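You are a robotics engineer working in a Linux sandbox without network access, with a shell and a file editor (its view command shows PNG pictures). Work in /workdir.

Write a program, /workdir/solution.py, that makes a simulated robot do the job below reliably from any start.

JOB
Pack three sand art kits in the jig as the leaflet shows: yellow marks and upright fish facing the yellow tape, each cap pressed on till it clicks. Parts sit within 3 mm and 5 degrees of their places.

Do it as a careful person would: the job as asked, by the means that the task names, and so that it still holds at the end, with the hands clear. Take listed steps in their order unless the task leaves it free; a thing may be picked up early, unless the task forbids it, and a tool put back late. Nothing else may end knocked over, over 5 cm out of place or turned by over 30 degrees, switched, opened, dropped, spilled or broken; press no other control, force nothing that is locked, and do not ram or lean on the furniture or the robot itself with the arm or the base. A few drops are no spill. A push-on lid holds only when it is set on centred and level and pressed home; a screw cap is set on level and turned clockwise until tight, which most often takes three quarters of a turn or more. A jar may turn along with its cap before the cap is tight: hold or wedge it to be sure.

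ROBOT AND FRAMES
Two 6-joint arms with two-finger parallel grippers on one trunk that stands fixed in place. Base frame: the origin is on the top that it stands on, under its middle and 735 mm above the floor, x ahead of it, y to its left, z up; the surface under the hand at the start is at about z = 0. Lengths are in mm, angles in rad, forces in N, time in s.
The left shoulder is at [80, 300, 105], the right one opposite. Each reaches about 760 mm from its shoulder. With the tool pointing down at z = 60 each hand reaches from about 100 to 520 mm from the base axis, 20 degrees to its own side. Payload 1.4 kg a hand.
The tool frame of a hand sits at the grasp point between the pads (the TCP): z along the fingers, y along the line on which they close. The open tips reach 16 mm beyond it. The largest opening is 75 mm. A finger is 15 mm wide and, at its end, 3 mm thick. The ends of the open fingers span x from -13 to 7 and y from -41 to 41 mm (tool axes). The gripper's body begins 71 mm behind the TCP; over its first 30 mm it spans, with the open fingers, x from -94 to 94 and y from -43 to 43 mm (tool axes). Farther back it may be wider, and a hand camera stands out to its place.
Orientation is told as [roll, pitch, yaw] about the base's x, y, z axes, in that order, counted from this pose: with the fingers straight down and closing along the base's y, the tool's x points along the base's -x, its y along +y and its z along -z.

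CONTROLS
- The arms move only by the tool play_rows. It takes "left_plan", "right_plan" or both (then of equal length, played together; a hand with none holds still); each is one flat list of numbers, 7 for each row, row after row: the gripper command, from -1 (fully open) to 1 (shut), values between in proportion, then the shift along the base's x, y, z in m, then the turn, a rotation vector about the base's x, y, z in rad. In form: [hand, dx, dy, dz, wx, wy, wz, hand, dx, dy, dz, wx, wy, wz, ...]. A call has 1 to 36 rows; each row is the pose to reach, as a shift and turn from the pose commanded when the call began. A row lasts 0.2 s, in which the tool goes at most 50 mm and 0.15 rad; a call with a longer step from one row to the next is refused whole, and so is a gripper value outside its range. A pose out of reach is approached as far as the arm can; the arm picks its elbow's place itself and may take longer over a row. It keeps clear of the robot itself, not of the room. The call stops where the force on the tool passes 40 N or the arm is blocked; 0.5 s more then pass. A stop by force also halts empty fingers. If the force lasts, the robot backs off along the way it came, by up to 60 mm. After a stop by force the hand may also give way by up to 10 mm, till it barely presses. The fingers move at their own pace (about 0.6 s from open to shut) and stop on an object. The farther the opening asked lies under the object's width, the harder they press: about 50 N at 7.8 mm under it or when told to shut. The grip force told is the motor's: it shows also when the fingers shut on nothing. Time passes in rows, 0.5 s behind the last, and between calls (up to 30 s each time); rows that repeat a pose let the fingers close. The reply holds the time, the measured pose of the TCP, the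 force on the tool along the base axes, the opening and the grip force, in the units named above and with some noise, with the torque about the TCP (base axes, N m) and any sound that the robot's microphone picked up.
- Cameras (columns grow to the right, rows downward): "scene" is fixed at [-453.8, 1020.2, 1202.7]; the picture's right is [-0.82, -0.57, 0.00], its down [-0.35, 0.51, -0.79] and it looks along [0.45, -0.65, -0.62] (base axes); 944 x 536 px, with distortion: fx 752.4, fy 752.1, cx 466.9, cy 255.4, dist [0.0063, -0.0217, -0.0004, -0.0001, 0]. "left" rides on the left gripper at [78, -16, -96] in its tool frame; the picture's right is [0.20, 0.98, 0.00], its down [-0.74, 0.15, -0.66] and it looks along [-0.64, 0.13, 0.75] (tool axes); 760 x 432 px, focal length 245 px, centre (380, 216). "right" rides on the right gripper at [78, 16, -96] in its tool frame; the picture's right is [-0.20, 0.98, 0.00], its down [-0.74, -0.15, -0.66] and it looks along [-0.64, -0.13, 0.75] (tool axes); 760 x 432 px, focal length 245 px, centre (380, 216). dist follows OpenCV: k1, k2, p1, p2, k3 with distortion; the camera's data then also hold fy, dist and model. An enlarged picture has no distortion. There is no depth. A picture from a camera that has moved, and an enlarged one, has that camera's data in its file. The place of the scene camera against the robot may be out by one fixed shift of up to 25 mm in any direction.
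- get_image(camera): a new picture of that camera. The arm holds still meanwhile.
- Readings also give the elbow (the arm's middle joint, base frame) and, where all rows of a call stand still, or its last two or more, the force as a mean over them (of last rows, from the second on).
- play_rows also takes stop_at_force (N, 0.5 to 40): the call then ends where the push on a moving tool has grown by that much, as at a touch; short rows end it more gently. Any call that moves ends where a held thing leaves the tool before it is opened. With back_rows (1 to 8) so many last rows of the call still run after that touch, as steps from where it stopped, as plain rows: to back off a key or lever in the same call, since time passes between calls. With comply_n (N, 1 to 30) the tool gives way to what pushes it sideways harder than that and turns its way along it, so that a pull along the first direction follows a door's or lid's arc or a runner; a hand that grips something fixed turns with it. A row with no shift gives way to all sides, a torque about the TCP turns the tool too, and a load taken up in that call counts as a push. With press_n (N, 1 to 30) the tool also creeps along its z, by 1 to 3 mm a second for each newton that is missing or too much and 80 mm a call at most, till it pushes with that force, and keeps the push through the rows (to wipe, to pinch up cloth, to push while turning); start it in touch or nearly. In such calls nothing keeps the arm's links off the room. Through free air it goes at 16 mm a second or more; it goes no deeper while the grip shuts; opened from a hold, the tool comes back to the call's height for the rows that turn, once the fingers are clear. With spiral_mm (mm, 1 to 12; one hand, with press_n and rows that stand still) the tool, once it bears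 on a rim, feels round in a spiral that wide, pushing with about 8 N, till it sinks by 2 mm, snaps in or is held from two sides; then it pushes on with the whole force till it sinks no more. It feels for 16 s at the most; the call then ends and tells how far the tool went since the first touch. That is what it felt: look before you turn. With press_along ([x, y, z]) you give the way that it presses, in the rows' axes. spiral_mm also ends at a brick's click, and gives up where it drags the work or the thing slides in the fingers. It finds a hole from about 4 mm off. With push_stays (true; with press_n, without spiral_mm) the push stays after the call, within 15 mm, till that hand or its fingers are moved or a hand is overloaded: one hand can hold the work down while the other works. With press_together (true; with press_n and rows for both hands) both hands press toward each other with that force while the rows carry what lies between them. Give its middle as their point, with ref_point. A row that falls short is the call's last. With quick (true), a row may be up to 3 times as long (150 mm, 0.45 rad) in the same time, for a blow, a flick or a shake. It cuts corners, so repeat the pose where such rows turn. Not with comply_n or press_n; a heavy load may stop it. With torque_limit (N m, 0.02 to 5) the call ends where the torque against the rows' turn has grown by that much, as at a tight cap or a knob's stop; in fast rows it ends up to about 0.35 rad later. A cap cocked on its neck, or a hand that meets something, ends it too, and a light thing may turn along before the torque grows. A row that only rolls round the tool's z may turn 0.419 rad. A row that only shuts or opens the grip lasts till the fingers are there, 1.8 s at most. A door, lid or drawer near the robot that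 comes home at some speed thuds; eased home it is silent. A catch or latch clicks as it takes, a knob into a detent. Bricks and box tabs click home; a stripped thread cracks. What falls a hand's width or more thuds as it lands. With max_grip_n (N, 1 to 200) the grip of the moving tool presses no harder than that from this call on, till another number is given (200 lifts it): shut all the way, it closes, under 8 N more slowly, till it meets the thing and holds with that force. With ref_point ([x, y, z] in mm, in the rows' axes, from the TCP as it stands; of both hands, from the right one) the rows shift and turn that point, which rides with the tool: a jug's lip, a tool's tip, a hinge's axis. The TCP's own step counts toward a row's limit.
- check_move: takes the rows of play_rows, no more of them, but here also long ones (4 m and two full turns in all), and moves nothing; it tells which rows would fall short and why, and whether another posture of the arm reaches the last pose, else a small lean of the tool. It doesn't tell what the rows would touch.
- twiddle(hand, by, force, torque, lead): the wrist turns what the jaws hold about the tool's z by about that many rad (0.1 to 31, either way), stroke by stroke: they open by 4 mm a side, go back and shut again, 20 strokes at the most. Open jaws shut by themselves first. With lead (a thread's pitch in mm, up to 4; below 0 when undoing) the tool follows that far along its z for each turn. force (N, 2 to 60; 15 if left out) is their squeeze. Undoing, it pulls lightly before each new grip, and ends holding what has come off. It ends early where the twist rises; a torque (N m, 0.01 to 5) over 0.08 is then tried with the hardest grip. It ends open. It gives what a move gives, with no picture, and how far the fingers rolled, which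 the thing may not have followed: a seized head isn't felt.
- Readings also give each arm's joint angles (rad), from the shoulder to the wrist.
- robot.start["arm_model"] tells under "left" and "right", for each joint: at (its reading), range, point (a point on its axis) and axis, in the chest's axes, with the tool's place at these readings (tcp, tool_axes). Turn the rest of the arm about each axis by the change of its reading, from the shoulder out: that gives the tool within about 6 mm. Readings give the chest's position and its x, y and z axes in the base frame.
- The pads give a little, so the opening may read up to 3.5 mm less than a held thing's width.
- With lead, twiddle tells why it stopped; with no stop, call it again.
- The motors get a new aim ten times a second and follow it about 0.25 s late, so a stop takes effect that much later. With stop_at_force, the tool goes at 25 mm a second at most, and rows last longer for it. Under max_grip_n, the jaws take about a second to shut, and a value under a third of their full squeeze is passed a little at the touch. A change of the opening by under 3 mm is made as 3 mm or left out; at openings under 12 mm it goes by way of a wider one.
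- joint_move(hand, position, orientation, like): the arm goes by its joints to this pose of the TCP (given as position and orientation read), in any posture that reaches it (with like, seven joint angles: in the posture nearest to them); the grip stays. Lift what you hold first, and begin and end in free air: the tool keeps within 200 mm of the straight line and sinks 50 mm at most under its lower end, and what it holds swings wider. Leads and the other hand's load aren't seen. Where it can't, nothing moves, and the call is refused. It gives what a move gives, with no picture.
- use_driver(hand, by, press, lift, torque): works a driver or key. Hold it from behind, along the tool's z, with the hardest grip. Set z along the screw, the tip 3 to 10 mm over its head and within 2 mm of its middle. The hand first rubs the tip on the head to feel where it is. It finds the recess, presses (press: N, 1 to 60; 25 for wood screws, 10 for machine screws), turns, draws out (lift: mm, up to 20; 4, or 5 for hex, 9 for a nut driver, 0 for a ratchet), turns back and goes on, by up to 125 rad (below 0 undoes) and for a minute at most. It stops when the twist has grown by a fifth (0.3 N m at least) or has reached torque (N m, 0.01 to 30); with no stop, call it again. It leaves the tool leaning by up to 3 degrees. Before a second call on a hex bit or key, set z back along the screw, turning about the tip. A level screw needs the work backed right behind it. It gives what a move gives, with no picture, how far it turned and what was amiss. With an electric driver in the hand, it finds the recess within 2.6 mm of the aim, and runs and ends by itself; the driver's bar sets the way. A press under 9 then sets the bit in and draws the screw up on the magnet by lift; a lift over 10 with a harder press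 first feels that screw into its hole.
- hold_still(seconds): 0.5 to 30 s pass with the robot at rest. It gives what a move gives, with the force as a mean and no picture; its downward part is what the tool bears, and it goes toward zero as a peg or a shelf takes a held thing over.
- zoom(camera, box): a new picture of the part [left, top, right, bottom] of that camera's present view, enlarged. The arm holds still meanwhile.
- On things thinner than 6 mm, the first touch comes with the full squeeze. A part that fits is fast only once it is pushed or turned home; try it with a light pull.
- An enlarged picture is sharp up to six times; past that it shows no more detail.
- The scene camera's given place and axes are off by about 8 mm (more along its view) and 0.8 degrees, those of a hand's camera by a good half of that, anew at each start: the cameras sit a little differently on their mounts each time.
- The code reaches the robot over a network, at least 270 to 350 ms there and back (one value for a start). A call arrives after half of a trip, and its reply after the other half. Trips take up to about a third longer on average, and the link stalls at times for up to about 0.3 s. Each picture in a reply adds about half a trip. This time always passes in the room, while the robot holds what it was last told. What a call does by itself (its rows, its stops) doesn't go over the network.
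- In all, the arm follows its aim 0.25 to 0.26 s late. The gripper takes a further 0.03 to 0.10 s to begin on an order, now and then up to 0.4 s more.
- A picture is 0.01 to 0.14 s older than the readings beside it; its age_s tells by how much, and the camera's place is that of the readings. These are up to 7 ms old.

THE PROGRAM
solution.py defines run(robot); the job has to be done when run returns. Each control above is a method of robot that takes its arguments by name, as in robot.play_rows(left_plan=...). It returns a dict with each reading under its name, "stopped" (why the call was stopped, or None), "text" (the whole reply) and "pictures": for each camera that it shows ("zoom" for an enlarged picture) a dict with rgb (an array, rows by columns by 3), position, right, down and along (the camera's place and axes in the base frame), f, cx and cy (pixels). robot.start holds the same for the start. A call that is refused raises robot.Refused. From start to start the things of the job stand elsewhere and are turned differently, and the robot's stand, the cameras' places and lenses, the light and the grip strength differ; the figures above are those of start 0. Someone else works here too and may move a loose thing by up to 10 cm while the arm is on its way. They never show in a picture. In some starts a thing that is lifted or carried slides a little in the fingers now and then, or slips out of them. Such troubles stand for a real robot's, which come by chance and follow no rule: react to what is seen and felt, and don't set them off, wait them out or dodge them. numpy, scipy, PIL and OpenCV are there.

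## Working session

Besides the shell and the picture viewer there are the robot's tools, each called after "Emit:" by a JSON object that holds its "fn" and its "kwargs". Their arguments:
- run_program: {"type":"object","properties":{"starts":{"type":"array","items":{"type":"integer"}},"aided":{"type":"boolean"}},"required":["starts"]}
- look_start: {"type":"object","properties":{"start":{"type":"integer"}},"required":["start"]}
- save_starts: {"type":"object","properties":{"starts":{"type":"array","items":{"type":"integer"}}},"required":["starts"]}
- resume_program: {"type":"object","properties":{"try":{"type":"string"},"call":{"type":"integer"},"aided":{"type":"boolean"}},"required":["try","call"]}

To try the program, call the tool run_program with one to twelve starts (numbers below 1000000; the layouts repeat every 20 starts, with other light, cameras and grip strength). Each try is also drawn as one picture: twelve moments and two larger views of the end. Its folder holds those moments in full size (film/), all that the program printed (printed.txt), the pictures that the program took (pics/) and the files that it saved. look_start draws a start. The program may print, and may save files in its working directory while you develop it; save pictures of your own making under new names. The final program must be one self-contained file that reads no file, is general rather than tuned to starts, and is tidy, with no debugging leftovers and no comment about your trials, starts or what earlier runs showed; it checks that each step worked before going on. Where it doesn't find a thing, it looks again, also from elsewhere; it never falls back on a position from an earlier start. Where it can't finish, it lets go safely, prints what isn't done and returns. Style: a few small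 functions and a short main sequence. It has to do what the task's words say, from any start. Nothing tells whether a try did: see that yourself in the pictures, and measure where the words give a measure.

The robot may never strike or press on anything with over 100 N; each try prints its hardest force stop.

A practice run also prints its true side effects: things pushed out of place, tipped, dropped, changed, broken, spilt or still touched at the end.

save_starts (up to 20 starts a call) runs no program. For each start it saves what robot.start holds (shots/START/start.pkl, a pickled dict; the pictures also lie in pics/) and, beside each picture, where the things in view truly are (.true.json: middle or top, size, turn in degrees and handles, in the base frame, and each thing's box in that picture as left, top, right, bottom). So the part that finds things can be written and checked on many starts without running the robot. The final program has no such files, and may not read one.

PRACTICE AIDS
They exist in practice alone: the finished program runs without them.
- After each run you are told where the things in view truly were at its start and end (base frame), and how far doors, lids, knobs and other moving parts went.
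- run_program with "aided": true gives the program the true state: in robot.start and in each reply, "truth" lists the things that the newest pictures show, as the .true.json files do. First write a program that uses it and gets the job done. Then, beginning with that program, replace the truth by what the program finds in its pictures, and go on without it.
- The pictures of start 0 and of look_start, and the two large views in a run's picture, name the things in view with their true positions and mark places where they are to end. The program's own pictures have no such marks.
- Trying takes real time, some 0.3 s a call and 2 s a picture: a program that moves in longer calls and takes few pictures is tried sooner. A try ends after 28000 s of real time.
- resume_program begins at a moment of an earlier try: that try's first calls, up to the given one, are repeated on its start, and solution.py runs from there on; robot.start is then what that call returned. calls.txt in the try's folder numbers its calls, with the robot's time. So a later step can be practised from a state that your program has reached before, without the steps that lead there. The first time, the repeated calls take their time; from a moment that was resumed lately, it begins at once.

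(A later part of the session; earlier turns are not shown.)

```bash
cd /workdir && cat src/f_room.py src/g_plan.py src/h_arm.py
```

```text
# ---------------------------------------------------------------- keeping clear

FINGER_BALLS = np.array([(x, radius, z, radius) for z, radius, row in (
    (13, 3, (-3.5, 3)), (7, 3.2, (-9.5, -3, 3.5)), (0, 4, (-14, -5, 3)), (-9, 5, (-20, -9, 2)), (-20, 6.5, (-27, -13, 1)),
    (-33, 8.5, (-33, -16, -1)), (-48, 11, (-44, -23, -2)), (-68, 13, (-84, -58, -30, 3))) for x in row], float)
BODY_BALLS = np.array([(x, y, -81, 16) for x in (-82, -56, -28, 0) for y in (-28, 0, 28)]
                      + [(-44, 0, z, 34) for z in (-115, -145, -175)], float)
CAMERA_BALLS = np.array([(83, 15, -102, 19), (58, 11, -112, 11), (36, 7, -118, 11), (12, 3, -124, 11)], float)
HAND_BOXES = np.reshape([(-12, 7, -1, 1, 6, 16), (-22, 7, -4, 4, -6, 6), (-35, 8, -11, 11, -24, -6),
                         (-52, 8, -20, 20, -48, -24), (-96, 16, -26, 26, -98, -48), (-78, -10, -8, 8, -250, -98),
                         (-10, 100, -12, 12, -135, -85)], (-1, 3, 2))
LINK_RADII = np.array([45, 42, 42, 42, 42, 42, 60, 38])
BULK = len(LINK_RADII) + len(CAMERA_BALLS) + len(BODY_BALLS)


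def hand_boxes(gap):
    return HAND_BOXES + np.outer((0, 1, 0), (-1, 1)) * (gap / 2 + 3)


def hand_balls(side, gap):
    """The gripper and its camera as balls (x, y, z, radius) in the tool frame; the fingers come last."""
    finger = FINGER_BALLS + (0, gap / 2, 0, 0)
    return np.vstack([CAMERA_BALLS * (1, -side, 1, 1), BODY_BALLS, finger, finger * (1, -1, 1, 1)])


def part_balls(shape, local):
    """A held part as balls in the tool frame."""
    radius = shape.bounds[1, 1]
    grid = itertools.product(*[np.linspace(low + radius, high - radius, int((high - low) / 18) + 1)
                               for low, high in shape.bounds])
    return np.array([(*point, radius) for point in apply(local, np.array(list(grid)))])


def arm_balls(base, joints, balls):
    """For each posture, the middles and radii of balls that cover the cranked forearm, the wrist
    and what the tool carries.  The first BULK of them leave out the fingers."""
    tool, places, axes = forward(base, joints)
    elbow, wrist, last = np.moveaxis(places[..., 2:5, :], -2, 0)
    crank = elbow + 0.23 * np.cross(wrist - elbow, axes[..., 1, :])
    motor = wrist + 40 * axes[..., 4, :] + 0.3 * (last - wrist)
    links = np.stack([elbow, *np.linspace(crank, wrist, 5), motor, last], -2)
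    return np.concatenate([links, apply(tool, balls[:, :3])], -2), np.r_[LINK_RADII, balls[:, 3]]


class Obstacles:
    """Some boxes, each set with its pose, and some balls."""

    def __init__(self, things, balls=np.zeros((0, 4))):
        things = things + [(balls[:, :3, None] + (0, 0), HERE)]
        boxes = np.concatenate([boxes for boxes, _ in things])
        poses = np.concatenate([np.tile(pose, (len(boxes), 1, 1)) for boxes, pose in things])
        self.radii = np.r_[np.zeros(len(boxes) - len(balls)), balls[:, 3]].astype(np.float32)
        self.half = (np.ptp(boxes, axis=2) / 2).astype(np.float32)
        self.into = inv(poses @ shift(*boxes.mean(2).T)).astype(np.float32)

    def distance(self, points):
        """How far each point is from the nearest of them; below zero, it's inside."""
        flat = points.reshape(-1, 3).T.astype(np.float32)
        nearest = np.full(flat.shape[1], np.inf, np.float32)
        for into, half, radius in zip(self.into, self.half, self.radii):
            out = abs(into[:3, :3] @ flat + into[:3, 3:]) - half[:, None]
            nearest = np.minimum(nearest, np.sqrt((np.maximum(out, 0) ** 2).sum(0)) + np.minimum(out.max(0), 0) - radius)
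        return nearest.reshape(points.shape[:-1])

    def clearance(self, arm, joints, balls):
        """For each posture, the least room round the arm and the balls that its tool carries."""
        places = forward(arm.joints.origin(), joints)[1]
        points, radii = arm_balls(arm.joints.origin(), joints, balls)
        room = np.minimum(self.distance(points), points[..., 2]) - radii
        upper = (places[:, 2:3] - places[:, 1:2]) / UPPER_ARM
        offset = points[:, len(LINK_RADII):] - places[:, 1:2]
        own = np.linalg.norm(offset - upper * np.clip(dot(offset, upper), 0, UPPER_ARM)[..., None], axis=2)
        ahead = dot(places[:, 4] - places[:, 0], places[:, 1] - places[:, 0]) / 20
        return np.min([room.min(1), (own - balls[:, 3] - 42).min(1), ahead - 30], 0)


def find_way(start, goal, free):
    """Postures that lead from start to goal and are all free, found by growing a tree from each end."""
    def line(a, b):
        return np.linspace(a, b, int(abs(b - a).max() / 0.03) + 2)

    def grow(tree, aim):
        path = min(tree, key=lambda path: np.linalg.norm((path[-1] - aim) * (2, 2, 2, 1, 1, 1)))
        steps = line(path[-1], aim)
        good = free(steps)
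        tree.append(np.vstack([path, steps if good.all() else steps[:good.argmin() * 3 // 4]]))
        return tree[-1]

    trees, aim = [[start[None]], [goal[None]]], goal
    for attempt in range(600):
        ours = grow(trees[attempt % 2], aim)
        theirs = grow(trees[1 - attempt % 2], ours[-1])
        if np.allclose(ours[-1], theirs[-1]):
            way = np.vstack([ours, theirs[::-1]])[::1 - 2 * (attempt % 2)]
            for _ in range(60 if attempt else 0):
                a, b = np.sort(RNG.integers(-5, len(way) + 5, 2)).clip(0, len(way) - 1)
                if a < b and free(line(way[a], way[b])).all():
                    way = np.vstack([way[:a], line(way[a], way[b]), way[b + 1:]])
            return way
        aim = np.clip(start + (goal - start) * RNG.random() + RNG.normal(size=6) * 0.7, LOWER + 0.1, UPPER - 0.1)
    raise Setback('no free way')


# ---------------------------------------------------------------- choosing grasps

Seat = namedtuple('Seat', 'parent local depth')    # a part rests here, and is free once risen by depth
HOVER = 17


class Kind:
    """A kind of part and the grasps that suit it: poses of the tool in the part's frame."""

    def __init__(self, name, shape, force, play, tilt, grasps, turns=(0,)):
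        self.name, self.shape, self.force, self.tilt = name, shape, force, tilt
        self.turns = np.array([turn('z', angle) for angle in turns])
        pose, width, cost, sees_foot = map(np.array, zip(*grasps))
        part = Obstacles([(shape.boxes, HERE)])
        body = np.vstack([CAMERA_BALLS * (1, 0, 1, 1), BODY_BALLS])
        fits = (part.distance(apply(pose, body[:, :3])) - body[:, 3]).min(1) > 3
        self.pose, self.width, self.cost, self.sees_foot = pose[fits], width[fits], cost[fits], sees_foot[fits]
        self.gap, finger = self.width + play, FINGER_BALLS[:, :3] * (1, 0, 1)
        self.lowest = (apply(self.pose, finger)[..., 2] - FINGER_BALLS[:, 3]).min(1)
        backs = np.arange(20, 140, 5)
        gaps = part.distance(apply(self.pose[:, None] @ shift(z=-backs), finger)) - FINGER_BALLS[:, 3]
        self.standoff = backs[(gaps.min(2) > 8).argmax(1)]

    def nearest(self, pose):
        """The grasp that is most like this pose of the tool."""
        return separation(self.pose, pose).argmin()

    def sink(self, depth):
        """For each grasp, how deep it brings the part into a seat before the fingers must let go."""
        return np.minimum(depth, self.lowest - 17 if depth > 50 else np.full(len(self.pose), np.inf))

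    def shares(self):
        """For each two grasps, from 0 to 1, how freely two hands can hold the part with them at once."""
        balls = np.array([hand_balls(0, gap) for gap in self.gap])
        points = np.concatenate([apply(self.pose @ shift(z=-back), balls[..., :3]) for back in (0, 30)], 1)
        radii, bulky, room = np.tile(balls[..., 3], 2), np.tile(np.arange(balls.shape[1]) < BULK - len(LINK_RADII), 2), []
        for pose, gap in zip(self.pose, self.gap):
            hand, body = Obstacles([(hand_boxes(gap), pose)]), Obstacles([(hand_boxes(gap)[4:], pose)])
            room.append(np.minimum((hand.distance(points) - radii).min(1), (body.distance(points) - radii)[:, bulky].min(1) - 30))
        return np.clip(np.minimum(room, np.transpose(room)) / 10, 0, 1)


def upright_grasps(sides, width, half, xs, heights, best_height, cost=0):
    """Grasps from above on an upright part; for placing it, its foot must be in the camera's view."""
    for side, x, z, lean in itertools.product(sides, xs, heights, (-45, -30, -22, -15, -7, 0, 7, 15, 22, 30, 37, 45, 60)):
        pose = shift(x, 0, z) @ turn('y', -lean) @ DOWN
        foot = apply(inv(pose), np.array([[-half, 0, 0]]))[0]
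        yield (turn('z', side) @ pose, width, cost + abs(lean - 5) / 200 + abs(x) / 250 + abs(z - best_height) / 250,
               3 < np.degrees(np.arctan2(78 - foot[0], foot[2] + 96)) < 30.5)


def other_grasps(axes, width, points, angles, cost=0.1):
    """Grasps that close along the y of these axes, with the fingertips at these points of the part."""
    for side, point, angle in itertools.product((0, 180), points, angles):
        pose = shift(*point) @ axes @ turn('y', angle) @ turn('z', side) @ DOWN @ shift(z=-16)
        yield pose, width, cost + max(abs(angle - np.median(angles)) - 45, 0) / 30, False


FACES, EDGES, HEIGHTS, BELOW = (0, 180), (90, 270), (52, 60, 68, 76, 88, 100), (135, 180, 225)
CASES = Kind('case', CASE, 40, 24, 5, [
    *upright_grasps(FACES, 23, 47, (-32, -16, 0, 16, 32), (88,), 88),
    *other_grasps(HERE, 19, [(0, 0, 30)], BELOW),
    *other_grasps(HERE, 19, [(17, 0, 40)], (90,)),
    *other_grasps(HERE, 19, [(-17, 0, 40)], (-90,))])
BOARDS = Kind('board', BOARD, 50, 28, 10, [
    *upright_grasps(FACES, 2, 42, (-30, 0, 30), HEIGHTS, 72),
    *other_grasps(HERE, 2, [(0, 0, 26)], BELOW)])
STRIPS = Kind('strip', STRIP, 30, 28, 10, [
    *upright_grasps(FACES, 6, 12, (0,), HEIGHTS, 72),
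    *upright_grasps(EDGES, 25, 3, (0,), HEIGHTS, 72, 0.15),
    *other_grasps(HERE, 6, [(0, 0, 24)], (160, 180, 200)),
    *other_grasps(turn('z', 90), 25, [(0, -1.5, 35)], (90,), 1.5),
    *other_grasps(turn('z', 270), 25, [(0, 1.5, 35)], (90,), 1.5)])
STICKS = Kind('stick', STICK, 40, 28, 10, [
    *upright_grasps((0,), 6, 3, (0,), HEIGHTS[:5], 72),
    *other_grasps(HERE, 6, [(0, 0, 24)], (180,)),
    *other_grasps(HERE, 6, [(-1.5, 0, 35)], (90,), 1.5)], range(0, 360, 15))
CAPS = Kind('cap', CAP, 45, 14, 4, [
    *upright_grasps(FACES, 24, 49, (-32, -16, 0, 16, 32), (28,), 28),
    *other_grasps(turn('x', 90), 32.5, [(x, 7, 16.25) for x in (-37, 37)], (-60, -30, -15, 0, 15, 30, 60)),
    *other_grasps(turn('x', 90) @ turn('z', 90), 36, [(0, 6, 42)], (-30, -15, 0), 0.2),
    *other_grasps(HERE, 24, [(24, 0, 16)], (90, 135)),
    *other_grasps(HERE, 24, [(-24, 0, 16)], (-90, -135))], (0, 180))


def entry(arm, pose, depth, sink, tilt):
    """The pose of a part that is sunk so far in its seat.  At the mouth it leans toward the arm's
    shoulder, which lets the arm reach higher; deeper in, it stands nearly upright."""
    mouth = pose[..., :3, 3] + UP * depth
    axis = np.cross(mouth - arm.joints.origin(), UP)
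    angle = np.radians(tilt) * np.interp(sink, np.array([3, 12, 22, 45]) * min(depth / 25, 1), (1, 0.65, 0.3, 0.1))
    step = np.zeros(np.broadcast_shapes(axis.shape[:-1], np.shape(sink)) + (6,))
    step[..., :3], step[..., 3:] = mouth, axis / np.linalg.norm(axis, axis=-1, keepdims=True) * angle[..., None]
    return twist(step) @ shift(z=-np.asarray(sink)) @ shift(*np.moveaxis(-pose[..., :3, 3], -1, 0)) @ pose


def ease(arm, kind, pose, depth, obstacles, tilt=0):
    """For each grasp, from 0 to 1, how easily the arm takes or leaves a part at this pose with it;
    and how the part is best taken to be turned for that."""
    pose, sink = pose @ kind.turns[:, None], kind.sink(depth)
    low, middle, high = [entry(arm, pose, depth, d, tilt) @ kind.pose for d in (sink, np.minimum(sink, 22), -HOVER)]
    back = shift(z=10) @ low if depth > 50 else low @ shift(z=-kind.standoff)
    joints, margin = arm.solve(np.stack([low, back, high, middle]))
    score = np.minimum(margin.min(0) / 0.12, 1.0) * (sink >= min(depth, 18))
    for gap in np.unique(kind.gap):
        able = (score > 0) & (kind.gap == gap)
        if able.any():
            room = obstacles.clearance(arm, joints[:3, able].reshape(-1, 6), hand_balls(arm.side, gap))
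            score[able] = np.minimum(score[able], room.reshape(3, -1).min(0) / 5)
    return np.maximum(score.max(0), 0), score.argmax(0)


def best_route(kind, taking, leaving):
    """The chain of (arm, grasp) that best leads from taking a part to leaving it, and its worth.
    Both tables tell how easy that is for each arm and grasp; each further link is a hand-over."""
    def price(table):
        return np.where(table > 0.05, 1 - table, np.inf)

    ahead, links = [price(leaving * kind.sees_foot) + kind.cost], []
    for _ in range(3):
        totals = price(taking) + np.array(ahead)
        if totals.min() < 0.5 * len(ahead):
            break
        options = price(kind.shares) + ahead[-1][::-1, None] + 0.5
        links.append(options.argmin(2))
        ahead.append(options.min(2) + kind.cost / 2)
    totals = price(taking) + np.array(ahead)
    count, arm, grasp = np.unravel_index(totals.argmin(), totals.shape)
    route = [(arm, grasp)]
    for link in links[:count][::-1]:
        route.append((1 - route[-1][0], link[route[-1]]))
    return totals.min(), route


def meeting(giver, taker, hold, grasp, backs, obstacles):
    """A pose in free air where one arm can hold a part out and the other can take it."""
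    poses = shift(*RNG.uniform((150, -150, 200), (400, 150, 480), (5000, 3)).T)
    poses[:, :3, :3] = Rotation.random(len(poses), random_state=RNG).as_matrix()
    for size in (1, 0.6, 0.3, 0):
        solved = [arm.solve(np.stack([poses @ pose, poses @ pose @ shift(z=-back)]))
                  for arm, pose, back in zip((giver, taker), (hold, grasp), backs)]
        score = np.minimum(solved[0][1], solved[1][1]).min(0)
        best = np.argsort(-score)[:60]
        bodies = []
        for arm, (joints, _) in zip((giver, taker), solved):
            room = obstacles.clearance(arm, joints[:, best].reshape(-1, 6), hand_balls(arm.side, 60))
            score[best] = np.minimum(score[best], room.reshape(2, -1).min(0) / 200)
            bodies.append(arm_balls(arm.joints.origin(), joints[0, best], hand_balls(arm.side, 60)))
        for (links, _), (others, radii) in (bodies, bodies[::-1]):
            room = np.linalg.norm(links[:, :len(LINK_RADII), None] - others[:, None], axis=3) - LINK_RADII[:, None] - radii
            score[best] = np.minimum(score[best], (room.min((1, 2)) - 20) / 200)
        best = best[np.argsort(-score[best])[:20]]
        steps = RNG.normal(size=(60, 20, 6)) * size * (50, 50, 50, 0.3, 0.3, 0.3)
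        poses = np.vstack([poses[best], *(poses[best] @ twist(steps))])
    return poses[0], score[best[0]]


# ---------------------------------------------------------------- an arm

SLOP = spread(HERE, 1.3, 0.5)    # what the joints' errors leave unexplained of the tool's pose
REST = np.array([0, -0.3, 1.05, 0.45, 0, 0])
Hold = namedtuple('Hold', 'part kind grasp gap')


class Arm:
    def __init__(self, cell, name, side):
        self.cell, self.name, self.side = cell, name, side
        self.base = np.array([60, 300 * side, 105.0])
        self.joints = Joints(cell.belief, Frame(cell.belief, None, shift(*self.base), spread(HERE, 8, 0)))
        self.tool = Thing(cell.belief, None, self.joints, HERE, SLOP)
        self.grip, self.hold, self.lead = -1, None, np.zeros(3)
        self.read(cell.robot.start)
        self.camera = Camera(cell.belief, cell.robot, name, self.tool, self.told, spread(HERE, 4, 0.3))

    def read(self, reply):
        self.told = shift(*reply[self.name + '_position']) @ turn('xyz', np.degrees(reply[self.name + '_orientation'])) @ DOWN
        self.gap, self.force = reply[self.name + '_finger_gap'], np.array(reply[self.name + '_contact_force'])
        joints = inverse(self.base, self.told)[0]
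        self.tool.fade(np.exp(-np.linalg.norm(joints - self.joints.read)), SLOP)
        self.joints.read, self.tool.shape = joints, fingers(round(self.gap))

    def other(self):
        return self.cell.arms[self.side > 0]

    def posture(self):
        return self.joints.read + self.joints.local

    def solve(self, poses):
        """The postures for poses of the tool, and how far (rad) they keep from the arm's limits."""
        joints, slack = inverse(self.joints.origin(), poses @ inv(self.tool.local))
        read = joints - self.joints.local
        return joints, np.minimum(np.minimum(read - LOWER, UPPER - read).min(-1), slack)

    def balls(self):
        balls = hand_balls(self.side, self.gap)
        return np.vstack([balls, part_balls(self.hold.part.shape, self.hold.part.local)]) if self.hold else balls

    def body(self):
        """The arm as an obstacle for the other one."""
        tool, places, _ = forward(self.joints.origin(), self.posture())
        links = np.column_stack(arm_balls(self.joints.origin(), self.posture(), np.zeros((0, 4))))
        return Obstacles([(hand_boxes(self.gap), tool)], np.vstack([links, np.c_[np.linspace(*places[1:3], 6), np.full(6, 45)]]))

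    def gauge(self, drops=(0,)):
        """A function that tells for postures the room left to the things, and that to the other arm, which may yet drop."""
        def rooms(joints):
            points, radii = arm_balls(self.joints.origin(), joints, balls)
            apart = np.min([other.distance(points + drop * UP) - radii for drop in drops], (0, 2))
            return np.stack([obstacles.clearance(self, joints, balls), apart], 1)

        obstacles, other, balls = self.cell.obstacles(self), self.other().body(), self.balls()
        return rooms

    def shapes(self):
        """The hand and the two long links, which may hide things from a camera."""
        _, places, axes = forward(self.joints.origin(), self.posture())
        links = shift(*places[1:3].T)
        for link, way in zip(links, np.diff(places[1:4], axis=0) / [[UPPER_ARM], [FOREARM]]):
            link[:3, :3] = np.c_[np.cross(axes[1], way), axes[1], way]
        return [(self.tool.shape, self.tool.world())] + [(LINK, link) for link in links]

    def play(self, steps, **options):
        """Plays rows (shift in mm, turn), and keeps count of how far the command leads the tool."""
        plan = np.c_[np.full(len(steps), self.grip), steps * (1e-3, 1e-3, 1e-3, 1, 1, 1)]
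        reply = self.cell.robot.play_rows(**{self.name + '_plan': plan.ravel().tolist()}, **options)
        self.lead = self.lead + steps[-1, :3] + self.told[:3, 3] - reply[self.name + '_position']
        self.cell.snaps += 'snap' in str(reply.get('heard'))
        for arm in self.cell.arms:
            arm.read(reply)
        if self.hold and self.gap < self.hold.gap - max(0.6, self.hold.gap / 4):
            self.hold.part.lose()
            self.hold = None
            raise Setback('a part slipped out of the fingers')
        if reply['stopped']:
            raise Setback(reply['stopped'])

    def push(self, way, rows):
        self.play(np.linspace(0, np.r_[way, 0, 0, 0], rows + 1)[1:])

    def relax(self):
        """Takes back the command's lead, so that the tool no longer presses."""
        self.push(-self.lead, int(np.linalg.norm(self.lead) / 10) + 1)

    def follow(self, postures, pace=40):
        """Takes the tool through some postures, by at most `pace` mm a row, and tells whether it got there."""
        poses = np.vstack([[self.told], forward(self.base, np.array(postures) - self.joints.local)[0]])
        steps = untwist(inv(poses[:-1]) @ poses[1:])
        lasts = np.maximum(np.linalg.norm(steps[:, :3], axis=1), np.linalg.norm(steps[:, 3:], axis=1) * 330) / pace
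        clock = np.r_[0, np.cumsum(lasts + 1e-6)]
        place = np.interp(np.linspace(0, clock[-1], int(clock[-1]) + 2)[1:], clock, np.arange(len(poses)))
        leg = np.minimum(place.astype(int), len(steps) - 1)
        rows, origin = poses[leg] @ twist(steps[leg] * (place - leg)[:, None]), self.told
        for chunk in np.array_split(rows, len(rows) // 24 + 1):
            self.play(np.c_[chunk[:, :3, 3] - origin[:3, 3], untwist(chunk @ inv(origin))[:, 3:]])
            origin = chunk[-1]
            if separation(origin, self.told, 150) > 28:
                return False
        return True

    def slide(self, *poses, pace=15):
        """Moves the tool straight through some poses nearby."""
        joints, margin = self.solve(np.array(poses))
        if margin.min() < -0.04 or not self.follow(joints, pace):
            raise Setback('a pose is out of reach')

    def travel(self, goal):
        """Goes to a posture, round whatever is in the way; if it is halted, it gives the other arm a wider berth."""
        def free(joints):
            far = np.linalg.norm(joints[:, None] - ends, axis=2)[..., None]
            needed = np.minimum(room + 30 * far, np.maximum(room - 2, 8) + (30, 2 * berth) * np.maximum(far - 0.3, 0))
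            return (rooms(joints) > np.minimum(needed.min(1), (18, berth))).all(1)

        for berth in (50, 75, 100):
            ends, rooms = np.array([self.posture(), goal]), self.gauge()
            room = rooms(ends) - 1
            way = find_way(*ends, free)
            if self.follow(way, rooms(way).min(1).clip(12, 40)):
                return
        raise Setback('an arm is held up')

    def reach(self, *poses):
        """Travels to the first of these poses that is easy to reach, or else to the last."""
        joints, margin = self.solve(np.array(poses))
        easy = (margin > 0.04) & (self.gauge()(joints).min(1) > 6)
        if not easy.any() and margin[-1] < -0.02:
            raise Setback('a pose is out of reach')
        self.travel(joints[easy.argmax() if easy.any() else -1])

    def park(self):
        if abs(self.posture() - REST).max() > 0.2:
            self.travel(REST)

    def aim_at(self, point, distance, sides):
        """Brings the camera to where it sees a point well, clear of the fingers and at best from one of these sides."""
        obstacles, other, rooms = self.cell.obstacles(self), self.other().body(), self.gauge((0, 80))
        joints = RNG.uniform(LOWER + 0.15, UPPER - 0.15, (40000, 6))
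        joints[:, 0] = np.arctan2(*(point - self.base)[1::-1]) + joints[:, 0] / 2
        for size in (0.3, 0.2, 0.1, 0):
            cameras = forward(self.joints.origin(), joints)[0] @ self.camera.local
            sight = point - cameras[:, :3, 3]
            far = np.linalg.norm(sight, axis=1)
            x, y, z = np.einsum('nc,nck->kn', sight / far[:, None], cameras[:, :3, :3])
            flaw = (2 * x ** 2 + 5 * (y + 0.38) ** 2 + 5 * (z - 0.92) ** 2 + 8 * np.maximum(y + 0.25, 0)
                    + 1.5 * abs(np.log(far / distance)) + 2 * (sight @ np.transpose(sides)).min(1) / far)
            best = np.argsort(flaw)[:900]
            rays = point - sight[best, None] * np.linspace(0.15, 0.9, 14)[:, None]
            view = np.minimum(obstacles.distance(rays), other.distance(rays)).min(1)
            room = rooms(joints[best])
            flaw = flaw[best] + np.clip(2 - view / 10, 0, 3) + np.maximum((35, 65) - room, 0).sum(1) / 12
            joints = joints[best[np.argsort(flaw)[:30]]]
            joints = np.vstack([joints, *(joints + RNG.normal(size=(29, 30, 6)) * size)]).clip(LOWER + 0.15, UPPER - 0.15)
        if room[flaw.argmin()].min() < 20:
            raise Setback('no place to look from')
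        self.travel(joints[0])

    def set_gap(self, gap, force=200):
        self.grip = float(np.clip(1 - 2 * gap / 75, -1, 1))
        self.play(np.zeros((1, 6)), max_grip_n=force)
```

```bash
cd /workdir && cat src/i_cell.py src/j_survey.py; cat devtail.py; cat lg.py tr.py fin.py
```

```text
# ---------------------------------------------------------------- the work place

TRUNK = np.reshape([(-150, 48, -48, 48, 0, 70), (-150, 25, -30, 30, 0, 800), (20, 100, 260, 340, 0, 130),
                    (20, 100, -340, -260, 0, 130), (-900, -130, -900, 900, 0, 900), (730, 900, -900, 900, 0, 900)], (-1, 3, 2))
LOW_AIR = np.reshape((110, 900, -900, 900, 0, 135), (1, 3, 2))


def surroundings(right, left, far):
    """Boxes for what stands round the job's things: baskets and walls beside them, the leaflet behind."""
    beside = np.reshape([(150, 900, -1999, right - 25, 0, 90), (150, 900, left + 40, 1999, 0, 80),
                         (-900, 900, -1999, right - 230, 0, 900), (-900, 900, left + 400, 1999, 0, 900)], (-1, 3, 2))
    return [(beside, HERE), (np.reshape((0, 300, right + 60, left - 120, 0, 305), (1, 3, 2)), shift(far) @ turn('y', 30))]


def level_doubt(pose, mm, degrees, rise=0.0, tilt=0.0):
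    """The doubt of a thing that may have slid and turned on the table."""
    return spread(inv(pose) @ shift(*pose[:3, 3]), (mm, mm, rise), (tilt, tilt, degrees))


def turned_round(shape, pose):
    """The pose in which a thing's main body lies just the same, but the other way round."""
    middle = shift(*apply(pose, shape.boxes[:1].mean(2))[0])
    return middle @ turn('z', 180) @ inv(middle) @ pose


class Cell:
    """The robot and all that it knows of the table."""

    def __init__(self, robot):
        self.robot, self.belief, self.things, self.failures, self.snaps = robot, Belief(), [], [], 0
        self.keep_out = surroundings(-520, 560, 400) + surroundings(min(robot.start['right_position'][1] + 130, -200), 300, 400)
        self.arms = [Arm(self, 'left', 1), Arm(self, 'right', -1)]
        self.scene = Camera(self.belief, robot, 'scene', None, HERE, spread(HERE, 15, 0.8))
        self.probe = Thing(self.belief, None, None, HERE, np.zeros((6, 6)))
        self.rig = list(self.belief.frames)
        self.mistrust = 0    # how far pictures and setbacks speak against what was learnt of the rig

    def forget(self):
        """Drops what was learnt of the arms and cameras, and where the jig, the rack and the tray stand."""
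        for frame in self.rig:
            frame.put(*frame.first)
        for thing in self.all(JIG, RACK, TRAY):
            thing.lose()
        self.mistrust = 0

    def add(self, shape, parent=None, local=NOWHERE, doubt=np.zeros((6, 6)), depth=0):
        self.things.append(Thing(self.belief, shape, parent, local, doubt, depth))
        return self.things[-1]

    def all(self, *shapes):
        return [thing for thing in self.things if thing.shape in shapes]

    def obstacles(self, arm=None, but=()):
        """The things that a moving arm must keep clear of; with no arm given, only what stands on the table."""
        tools = [other.tool for other in self.arms if arm in (other, None)]
        boxes = [(thing.shape.boxes, thing.world()) for thing in self.things if thing not in but and thing.parent not in tools]
        unsure = any(thing.lost() for thing in self.things) and arm and arm.told[2, 3] > 170
        return Obstacles(boxes + [(TRUNK, HERE)] + self.keep_out + [(LOW_AIR, HERE)] * bool(unsure))

    def riders(self, thing):
        return [(rider.shape, inv(thing.world()) @ rider.world()) for rider in self.things if rider.rides(thing)]

    def measure(self, view, thing, stand_in=None, tries=3):
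        """Fits a thing to a view, near to where it, or a stand-in, is believed to be."""
        view.pose, frame = view.camera.world(), stand_in or thing
        others = [(other.shape, other.world()) for other in self.things if other is not thing and not other.rides(thing)]
        others += [shape for arm in self.arms for shape in arm.shapes()[arm.tool is thing:]]
        return fit(view, thing.shape, self.riders(thing), frame.world(), others, self.belief.doubt(frame, view.camera), tries)

    def observe(self, view, thing, least=0.3):
        """Learns a thing's pose from a view, and tells whether the view shows it."""
        found = self.measure(view, thing)
        if found.merit > least:
            self.belief.learn(thing, view.camera, found)
        return found.merit > least

    def track(self, view, thing, doubt, swings=()):
        """Observes a thing that has probably stayed in place, but may have shifted within this doubt,
        and swung about its parent's y by one of these angles; gives the best fit."""
        best, swung = self.measure(view, thing), None
        least = max(best.merit + 0.12, 0.4)
        for swing in (0, *swings):
            if best.merit < (0.5 if swing else 0.7):
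                self.probe.put(thing.parent, turn('y', swing) @ thing.local, doubt)
                found = self.measure(view, thing, self.probe)
                if found.merit > max(least + 0.1 * bool(swing), best.merit):
                    best, swung = found, self.probe.local
        if swung is not None:
            thing.local = swung
            thing.loosen(doubt)
        if best.merit > 0.25:
            self.belief.learn(thing, view.camera, best)
        return best

    def look(self, arm):
        """Takes a picture and brings the jig, rack and tray, and with them the arm, up to date."""
        view = arm.camera.picture()
        for thing in self.all(JIG, RACK, TRAY):
            thing.loosen(level_doubt(thing.world(), 0.4, 0.1))
            marks = apply(inv(arm.camera.world()) @ thing.world(), thing.shape.marks)
            doubt = np.linalg.norm(self.belief.doubt(thing, arm.camera)[:3])
            if doubt < 70 and (view.shows(marks) & (dot(marks, marks) < 600 ** 2)).mean() > 0.7:
                found = self.measure(view, thing, tries=3 + int(doubt / 6))
                if found.merit > np.interp(doubt, (10, 25), (0.45, 0.6)):
                    self.mistrust = max(self.mistrust, self.belief.learn(thing, view.camera, found))
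        return view

    def overview(self, point, arm=None):
        """A view of a place from above, by the given hand or else by the nearer one."""
        arm = arm or self.arms[int(point[1] < 0)]
        arm.other().park()
        arm.aim_at(np.r_[point[:2], 0], 350, [UP])
        view = self.look(arm)
        self.observe(view, arm.tool, 0.4)
        return view

    def find(self, view, thing, rests, area, sure):
        """Searches a view for a thing that lies anywhere in an area, and tells whether it was found.
        Only what is found for sure is learnt from; else a glimpse will do."""
        def vacant(poses):
            return taken.distance(apply(poses, thing.shape.bounds.mean(1)[None]))[..., 0] > thing.shape.bounds[1, 1] / 3

        def trial(pose, tries):
            pose = turned_round(thing.shape, pose) if pose[:3, 0] @ thing.heading < 0 else pose
            self.probe.put(None, pose, level_doubt(pose, np.ptp(thing.shape.bounds, axis=1).max() / 25, 5, *rests.uneven))
            found = self.measure(view, thing, self.probe, tries)
            return found.merit * np.sqrt(found.share) * vacant(found.pose), pose, found

        def evidence(trial):
            return trial[0] * trial[2].count ** 0.25

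        view.pose = view.camera.world()
        others = [other for other in self.things if other is not thing and (thing.depth or not other.depth)]
        taken = Obstacles([(other.shape.boxes, other.world()) for other in others] + [(TRUNK, HERE)] + self.keep_out * bool(thing.depth))
        guesses = hunt(view, thing.shape.carrying(self.riders(thing)), rests.poses, area, vacant) + [thing.world()] * (not thing.lost())
        trials = sorted([trial(pose, 1) for pose in guesses], key=evidence)
        likely = [pose for _, pose, _ in trials[-3:]]
        trials += [trial(pose, 3) for pose in likely + [turned_round(thing.shape, pose) for pose in likely[-2:]]]
        merit, pose, found = max(trials, key=evidence, default=(0, None, None))
        if merit < rests.merit * (1 if sure else 0.65):
            return False
        thing.put(None, pose, level_doubt(pose, 60, 20, *rests.uneven))
        if sure:
            self.belief.learn(thing, view.camera, found)
        return True


# ---------------------------------------------------------------- finding the things

TABLE_AREA = (130, 460, -560, 620)
RACK_SLOTS = ((BOARD, -50, (0.8, 1, 0.3), (1.5, 0.3, 0.8)), (STRIP, 33, (1, 1, 0.3), (2.5, 1.5, 3)), (STICK, 85, (1, 1, 0.3), (3, 3, 0)))

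# How a thing may lie, give or take some mm in height and degrees in tilt, and how well it must then fit a picture.
Rests = namedtuple('Rests', 'poses uneven merit')
LEVEL, ON_TRAY = Rests([HERE], (0, 0), 0.42), Rests([shift(z=9), shift(z=21) @ turn('x', 90)], (4, 3), 0.6)


def tumbled(shape):
    """How a dropped part may have come to rest: standing, or lying and rolled any way."""
    lying = turn('y', 0 if shape is CAP else 90) @ shift(*-shape.bounds.mean(1))
    poses = [HERE] + [turn('x', roll) @ lying for roll in range(0, 360, 30 if shape is CAP else 90)]
    return Rests([shift(z=5 - apply(pose, shape.marks)[:, 2].min()) @ pose for pose in poses], (5, 10), 0.6 if shape is CAP else 0.5)


def near(thing, reach):
    return ((thing.last if thing.lost() else thing.world())[:2, 3:] + (-reach, reach)).ravel()


def park(cell):
    for arm in sorted(cell.arms, key=lambda arm: bool(arm.hold)):
        arm.park()


def confirm(cell, thing, rests, reach):
    """Looks from close by where a thing is believed to be, and tells whether it is within reach of that."""
    view = cell.overview(thing.world()[:2, 3])
    if thing.depth:
        view = view.camera.picture(apply(thing.world(), thing.shape.marks * 3))
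    return cell.find(view, thing, rests, near(thing, reach), True)


def locate(cell, things, rests, area):
    """Searches an area for lost things, by the scene camera and then by the hands from one place after
    another.  What is glimpsed must also show in a second view from close by."""
    x0, x1, y0, y1 = area
    for attempt in range(10):
        if attempt:
            view = cell.overview(((x0 + x1) / 2, y0 + (y1 - y0) * (0.1 + 0.8 * ((attempt * 0.618 + 0.1) % 1))))
        else:
            view = cell.scene.picture(np.array(list(itertools.product((x0, x1), (y0, y1), (0, 100)))))
        for thing in [thing for thing in things if thing.lost() and cell.find(view, thing, rests, area, False)]:
            if not confirm(cell, thing, rests, 80):
                thing.lose()
        if not any(thing.lost() for thing in things):
            return
    raise Setback('something of the job is not to be seen')


def calibrate(cell):
    """Finds the jig, the rack and the tray, and learns from them how far the arms are out.
    If the pictures contradict each other, it begins anew."""
    _, rack, tray = fixtures = cell.all(JIG, RACK, TRAY)
    for _ in range(3):
        cell.forget()
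        locate(cell, fixtures, LEVEL, TABLE_AREA)
        marks = np.concatenate([apply(thing.world(), thing.shape.marks) for thing in (rack, tray)])
        cell.keep_out = surroundings(marks[:, 1].min(), marks[:, 1].max(), apply(rack.world(), RACK.marks)[:, 0].max())
        for arm in cell.arms[::-1]:
            for thing in sorted(fixtures, key=lambda thing: -arm.side * thing.world()[1, 3])[:2] * 2:
                cell.overview(thing.world()[:2, 3], arm)
        park(cell)
        if cell.mistrust < 3.2:
            return


def survey(cell):
    """Finds all the things of the job."""
    _, rack, tray = [cell.add(shape) for shape in (JIG, RACK, TRAY)]
    for y in ROWS:
        cell.add(CASE, tray, shift(58, y, 11), spread(HERE, (0.8, 0.8, 0.3), (0.5, 0.3, 0.8)), 14)
        for shape, x, mm, degrees in RACK_SLOTS:
            cell.add(shape, rack, shift(x, y, 12), spread(HERE, mm, degrees), 21.5)
    for arm in cell.arms:
        arm.follow(np.linspace(arm.posture() - (0, 0.35, 0, 0, 0, 0), REST, 20))
    calibrate(cell)
    for thing in cell.all(JIG, RACK, TRAY):
        thing.heading = thing.world()[:3, 0]
    locate(cell, [cell.add(CAP, depth=10) for _ in POCKETS], ON_TRAY, near(tray, 160))


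def take_stock(cell, kind):
    """Looks anew for whatever may have been moved or dropped."""
    park(cell)
    if cell.mistrust > 6:
        calibrate(cell)
    loose = [part for part in cell.all(kind.shape) if not part.parent]
    for thing in cell.all(JIG, RACK, TRAY) + loose:
        usual = (ON_TRAY if thing.shape is CAP else tumbled(thing.shape)) if thing in loose else LEVEL
        if thing.lost() or not confirm(cell, thing, usual, 130):
            thing.lose()
            locate(cell, [thing], tumbled(thing.shape) if thing in loose else LEVEL, near(thing, 250))


# ---- development only
def yaw_of(pose): return np.degrees(np.arctan2(pose[1, 0], pose[0, 0]))
import pickle, time, traceback, sys
np.set_printoptions(precision=2,suppress=True,linewidth=200)
LOG=[];NAMES={id(v):k for k,v in list(globals().items()) if isinstance(v,Shape)}
def nm(s): return NAMES.get(id(s),'fingers')
def gapof(s): return None if id(s) in NAMES else round(2*float(s.quads[8,0,1]))
def ref(s): return nm(s) if id(s) in NAMES else gapof(s)
STATE={'n':0,'out':open('log.txt','w'),'cell':None}
def say(*a): print(*a,file=STATE['out'],flush=True)
class Rec:
    def __init__(s,robot): s.r=robot;s.start=robot.start;s.Refused=robot.Refused
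    def __getattr__(s,k):
        def call(**a):
            r=getattr(s.r,k)(**a);STATE['n']+=1;STATE['last']=r
            for p in r.get('pictures',{}).values(): p['n']=STATE['n']
            if 'truth' in r: LOG.append(('truth',STATE['n'],r['truth']))
            if k=='play_rows':
                h='left' if 'left_plan' in a else 'right';pl=np.reshape(a[h+'_plan'],(-1,7))
                LOG.append(('play',STATE['n'],h,pl,{x:y for x,y in a.items() if 'plan' not in x},{x[len(h)+1:]:y for x,y in r.items() if x.startswith(h)},r['stopped']))
                o={x:y for x,y in a.items() if 'plan' not in x}
                extra={x:y for x,y in r.items() if not x.startswith(('left','right','chest','arm_model')) and x not in('text','pictures','truth','time') and y is not None}
                say(f"#{STATE['n']} t={r['time']:.0f} {h} rows={len(pl)} d={pl[-1,1:4]*1000} p={np.array(r[h+'_position'])} f={np.array(r[h+'_contact_force'])} gap={r[h+'_finger_gap']}",o or '',extra or '')
                if r['stopped'] or 'press_n' in o or 'ound' in r['text'] or 'heard' in r['text']: say('   TEXT',' | '.join(l for l in r['text'].split('\n') if not l.startswith(('left','right','chest','time')))[:600])
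            else: say(f"#{STATE['n']} {k}",a)
            return r
        return call
_vi=View.__init__
def _vinit(s,p,c=None):
    _vi(s,p,c);s.n=p.get('n',0);s.told=s.pose.copy()
View.__init__=_vinit
_fit=fit
def fit(view,shape,riders,guess,others,doubt,tries):
    views=[view];f=_fit(view,shape,riders,guess,others,doubt,tries)
    LOG.append(('fit',STATE['n'],[(v.n,v.pose.copy(),v.told[:3,3],v.f,v.centre) for v in views],ref(shape),[(ref(s),p) for s,p in riders],guess,[(ref(s),p.astype(np.float32)) for s,p in others],doubt,tuple(f)))
    d=untwist(inv(guess)@f.pose);d[3:]=np.degrees(d[3:]);sd=np.sqrt((doubt**2).sum(1));sd[3:]=np.degrees(sd[3:])
    if not STATE.get('quiet'): say(f'    fit[{len(LOG)-1}] {nm(shape)} merit {f.merit:.2f} n {f.count} sh {f.share:.2f} step {d} sd {sd}')
    return f
_find=Cell.find
def _f(s,view,thing,*a):
    STATE['quiet']=1;k=len(LOG);r=_find(s,view,thing,*a);STATE['quiet']=0
    m=sorted([(round(float(l[-1][0]*l[-1][2]**.5),2),i+k) for i,l in enumerate(LOG[k:]) if l[0]=='fit'])[::-1][:4]
    say('    find',view.camera.name,nm(thing.shape),r,m,thing.world()[:3,3],round(yaw_of(thing.world()),1),thing.world()[2,:3]);return r
Cell.find=_f
def _wrap(name):
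    f=globals()[name]
    def g(*a,**k):
        say('>>',name,*[getattr(x,'name',None) or (nm(x.shape)+str(x.world()[:3,3].round()) if isinstance(x,Thing) else x if isinstance(x,(int,np.integer)) else '') for x in a]);return f(*a,**k)
    globals()[name]=g
for _n in ('survey','locate','take','put','hand_over','take_stock','press','set_down'):
    if _n in globals(): _wrap(_n)
_ia=Insertion.approach
def _a(s): say('>> put',s.arm.name,s.kind.name,s.grasp);_ia(s)
Insertion.approach=_a
_ci=Cell.__init__
def _c(s,r): STATE['cell']=s;_ci(s,r)
Cell.__init__=_c
_si=Setback.__init__
def _s(s,*a): STATE.setdefault('sb',[]).append(f"#{STATE['n']} {str(a[0])[:70]}");say('!! SETBACK',*a);_si(s,*a)
Setback.__init__=_s
_run=run
def run(robot):
    t0=time.process_time()
    try: _run(Rec(robot))
    except Exception: print(traceback.format_exc().split('\n')[-2][:150]);traceback.print_exc(file=STATE['out'])
    c=STATE['cell']
    for t in c.things: say('END',nm(t.shape),apply(t.world(),t.shape.bounds.mean(1)[None])[0],round(yaw_of(t.world()),1),t.home)
    for a in c.arms: say('ARM',a.name,np.degrees(a.joints.local),a.joints.origin()-a.base,a.camera.local[:3,3])
    import resource;print('cpu %.0f rss %d'%(time.process_time()-t0,resource.getrusage(0).ru_maxrss/1024),STATE.get('sb',''))
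    pickle.dump(LOG,open('log.pkl','wb'))
_tr=Arm.follow
def _t(s,*a,**k):
    r=_tr(s,*a,**k)
    if not r: say('!! HALTED',s.name);STATE.setdefault('sb',[]).append(f"#{STATE['n']} halted")
    return r
Arm.follow=_t
import sys,glob,re
d=glob.glob(f'/workdir/runs/{sys.argv[1]}*')[0];L=open(d+'/log.txt').read().split('\n')
if len(sys.argv)==2:
    n='';out=''
    for l in L:
        if l.startswith('#'): n=l.split()[0]
        if l.startswith(('>>','!!','   TEXT','Trace')): out+=f'{n} {" ".join(l.split()[1:])[:110]} | ' if l[0]!='!' else f'{n} !!{l[10:130]} | '
    print(out)
else:
    a,b=int(sys.argv[2]),int(sys.argv[3]);n=0
    for l in L:
        if l.startswith('#'): n=int(l.split()[0][1:])
        if a<=n<=b:
            l=re.sub(r' +',' ',l).replace('[ ','[').replace(' ]',']')
            l=re.sub(r'(\.\d)\d+',r'\1',l) if not 'merit' in l else re.sub(r'(\.\d)\d+(?=[ \]])',r'\1',l.split(' step ')[1]).join([l.split(' step ')[0]+' ',''])
            l=re.sub(r" t=\d+|{'camera.*|left |right ",'',l)
            print(l[:230])
"""truth of things at calls: python tr.py RUN pattern call..."""
import sys,glob,pickle,numpy as np
d=glob.glob(f'/workdir/runs/{sys.argv[1]}*')[0];L=pickle.load(open(d+'/log.pkl','rb'))
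T={l[1]:l[2] for l in L if l[0]=='truth'}
for n in sys.argv[3:]:
    print('#'+n,end=' ')
    for t in T.get(int(n),[]):
        if any(p in t['name'] for p in sys.argv[2].split(',')): print('|',{k:v for k,v in t.items() if k in('name','centre','yaw','tilt')}.values().__repr__()[12:-1],end=' ')
    print()
"""last truth of each seat in the jig frame"""
import sys,glob,pickle,numpy as np
S={'case':(0,0,64),'board':(0,5.6,73),'strip':(-22,-2.7,69),'stick':(28,-2.7,70),'cap':(0,0,128)}
for d in sorted(sum([glob.glob(f'/workdir/runs/{a}*') for a in sys.argv[1:]],[])):
    if not glob.glob(d+'/log.pkl'): continue
    T=[l for l in pickle.load(open(d+'/log.pkl','rb')) if l[0]=='truth'];J=None;last={}
    for _,n,ts in T:
        for t in ts:
            if 'jig' in t['name']: J=t
        for t in ts:
            k=[k for k in S if t['name'].endswith(k)]
            if not k or not J: continue
            a=np.radians(J['yaw']);p=np.array(t['centre'])-(*J['centre'][:2],0);p[:2]=np.array([[np.cos(a),np.sin(a)],[-np.sin(a),np.cos(a)]])@p[:2]
            i=int(round(p[0]/110));e=p-S[k[0]]-(110*i,0,0)
            if abs(i)<2 and abs(e[:2]).max()<15 and abs(e[2])<100:
                y=(t['yaw']-J['yaw']+180)%360-180
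                if k[0]=='cap': y=(y+90)%180-90
                last[k[0],i]=(abs(e).max(),0 if k[0]=='stick' else y,t['tilt'],n)
    print(d[14:],len(last),'worst mm %.1f deg %.0f'%(max(v[0] for v in last.values()),max(max(abs(v[1]),v[2]) for v in last.values())),[(k,np.round(v)) for k,v in last.items() if v[0]>2.9 or abs(v[1])>4 or v[2]>4])
```

```bash
cd /workdir && ls runs | tail -30; python lg.py 021_start38 | cut -c1-2500; cat pic.py rep.py | head -60
```

```text
018_start8
018_start9
019_start12
019_start13
019_start14
019_start15
019_start16
019_start17
019_start18
019_start19
020_start20
020_start21
020_start22
020_start23
020_start24
020_start25
020_start26
020_start27
020_start28
020_start29
020_start30
020_start31
021_start30
021_start32
021_start33
021_start34
021_start35
021_start38
021_start47
021_start48
 survey | #2 locate | #45 locate | #55 take left case CASE[293. 135. 11.] 91 | #73 put left case 91 | #96 take left case CASE[372. 134. 11.] 65 | #116 put left case 65 | #140 take right case CASE[212. 135. 11.] 97 | #158 hand_over right left 128 | #162 take left case CASE[446. 54. 393.] 128 | #175 hand_over left right 31 | #181 take right case CASE[394. 96. 296.] 31 | #195 put right case 31 | #197 heard: thud | stopped in row 14 (right hand): the held thing left the tool; the commanded pose is now the meas | #197 !! a part slipped out of the fingers | #197 take_stock case | #210 locate | #222 !! no case can be brought to its place | #222 take_stock case | #237 !! no case can be brought to its place | #237 take_stock case | #253 !! no case can be brought to its place | #253 take_stock case | #255 locate | #307 !! no case can be brought to its place | #307 take_stock case | #325 !! no case can be brought to its place | #325 take_stock case | #338 !! no case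 can be brought to its place | #338 take_stock case | #354 !! no case can be brought to its place | #354 take_stock case | #356 locate | #413 !! no case can be brought to its place | #413 take_stock case | #429 !! no case can be brought to its place | #429 take_stock case | #442 !! no case can be brought to its place | #442 take_stock case | #457 !! no case can be brought to its place | #457 take_stock case | #459 locate | #504 !! no case can be brought to its place | 
from rep import *
r=Run(sys.argv[1]);ims=[]
for n in sys.argv[2:]:
    im=np.array(Image.open(r.pic[int(n)]).convert('RGB'));im=cv2.resize(im,(760,432),interpolation=cv2.INTER_AREA)
    cv2.putText(im,'#'+n,(5,20),0,.6,(255,0,0),2);ims.append(im)
save(ims,'v/a.png',min(len(ims),2 if len(ims)<=4 else 3),1.0 if len(ims)<=4 else .8)
"""replay of logged fits: python rep.py RUN idx idx ... -> v/a.png"""
from dev import *
import sys
def shp(r): return globals().get(r,LINK) if isinstance(r,str) else fingers(r)
class Run:
    def __init__(s,name):
        s.dir=glob.glob(f'/workdir/runs/{name}*')[0] if not os.path.isdir(name) else name;s.log=pickle.load(open(s.dir+'/log.pkl','rb'))
        calls=[int(l.split()[0][1:]) for l in open(s.dir+'/log.txt') if l.startswith('#') and l.split()[1] in('get_image','zoom')]
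        files=sorted([f for f in glob.glob(s.dir+'/pics/*.png') if not os.path.basename(f).startswith('000')],key=lambda f:int(os.path.basename(f).split('_')[0]))
        s.pic=dict(zip(calls,files))
    def get(s,k):
        _,n,vs,shape,riders,guess,others,doubt,f=s.log[k];views=[]
        for vn,pose,*_ in vs:
            v=load(s.pic[vn]);v.pose=pose;views.append(v)
        return views,shp(shape),[(shp(a),b) for a,b in riders],guess,[(shp(a),b.astype(float)) for a,b in others],doubt,Fit(*(f if len(f)==6 else f[:2]+(1,)+f[2:]))
    def show(s,k,guess=False,pose=None,z=1):
        views,shape,riders,g,others,doubt,f=s.get(k);W=shape.carrying(riders)
        im=draw(views[0],[(W,f.pose if pose is None else pose)],others,k=z)
        if guess:
            m=outline(views[0],W,g,others,1,300)[0]
            for p in (views[0].pixels(apply(inv(views[0].pose)@g,m))+.5)*z-.5: cv2.circle(im,tuple((p*16).astype(int)),10,(255,0,255),-1,cv2.LINE_AA,4)
        cv2.putText(im,f'{k} #{s.log[k][1]} {s.log[k][3]} {f.merit:.2f}',(5,20),0,.6,(255,0,0),2);return im
if __name__=='__main__':
    r=Run(sys.argv[1]);ks=[a for a in sys.argv[2:]]
    ims=[r.show(int(k.rstrip('g')),k.endswith('g')) for k in ks]
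    save(ims,'v/a.png',min(len(ims),2 if len(ims)<=4 else 3),1.0 if len(ims)<=4 else .85)
```

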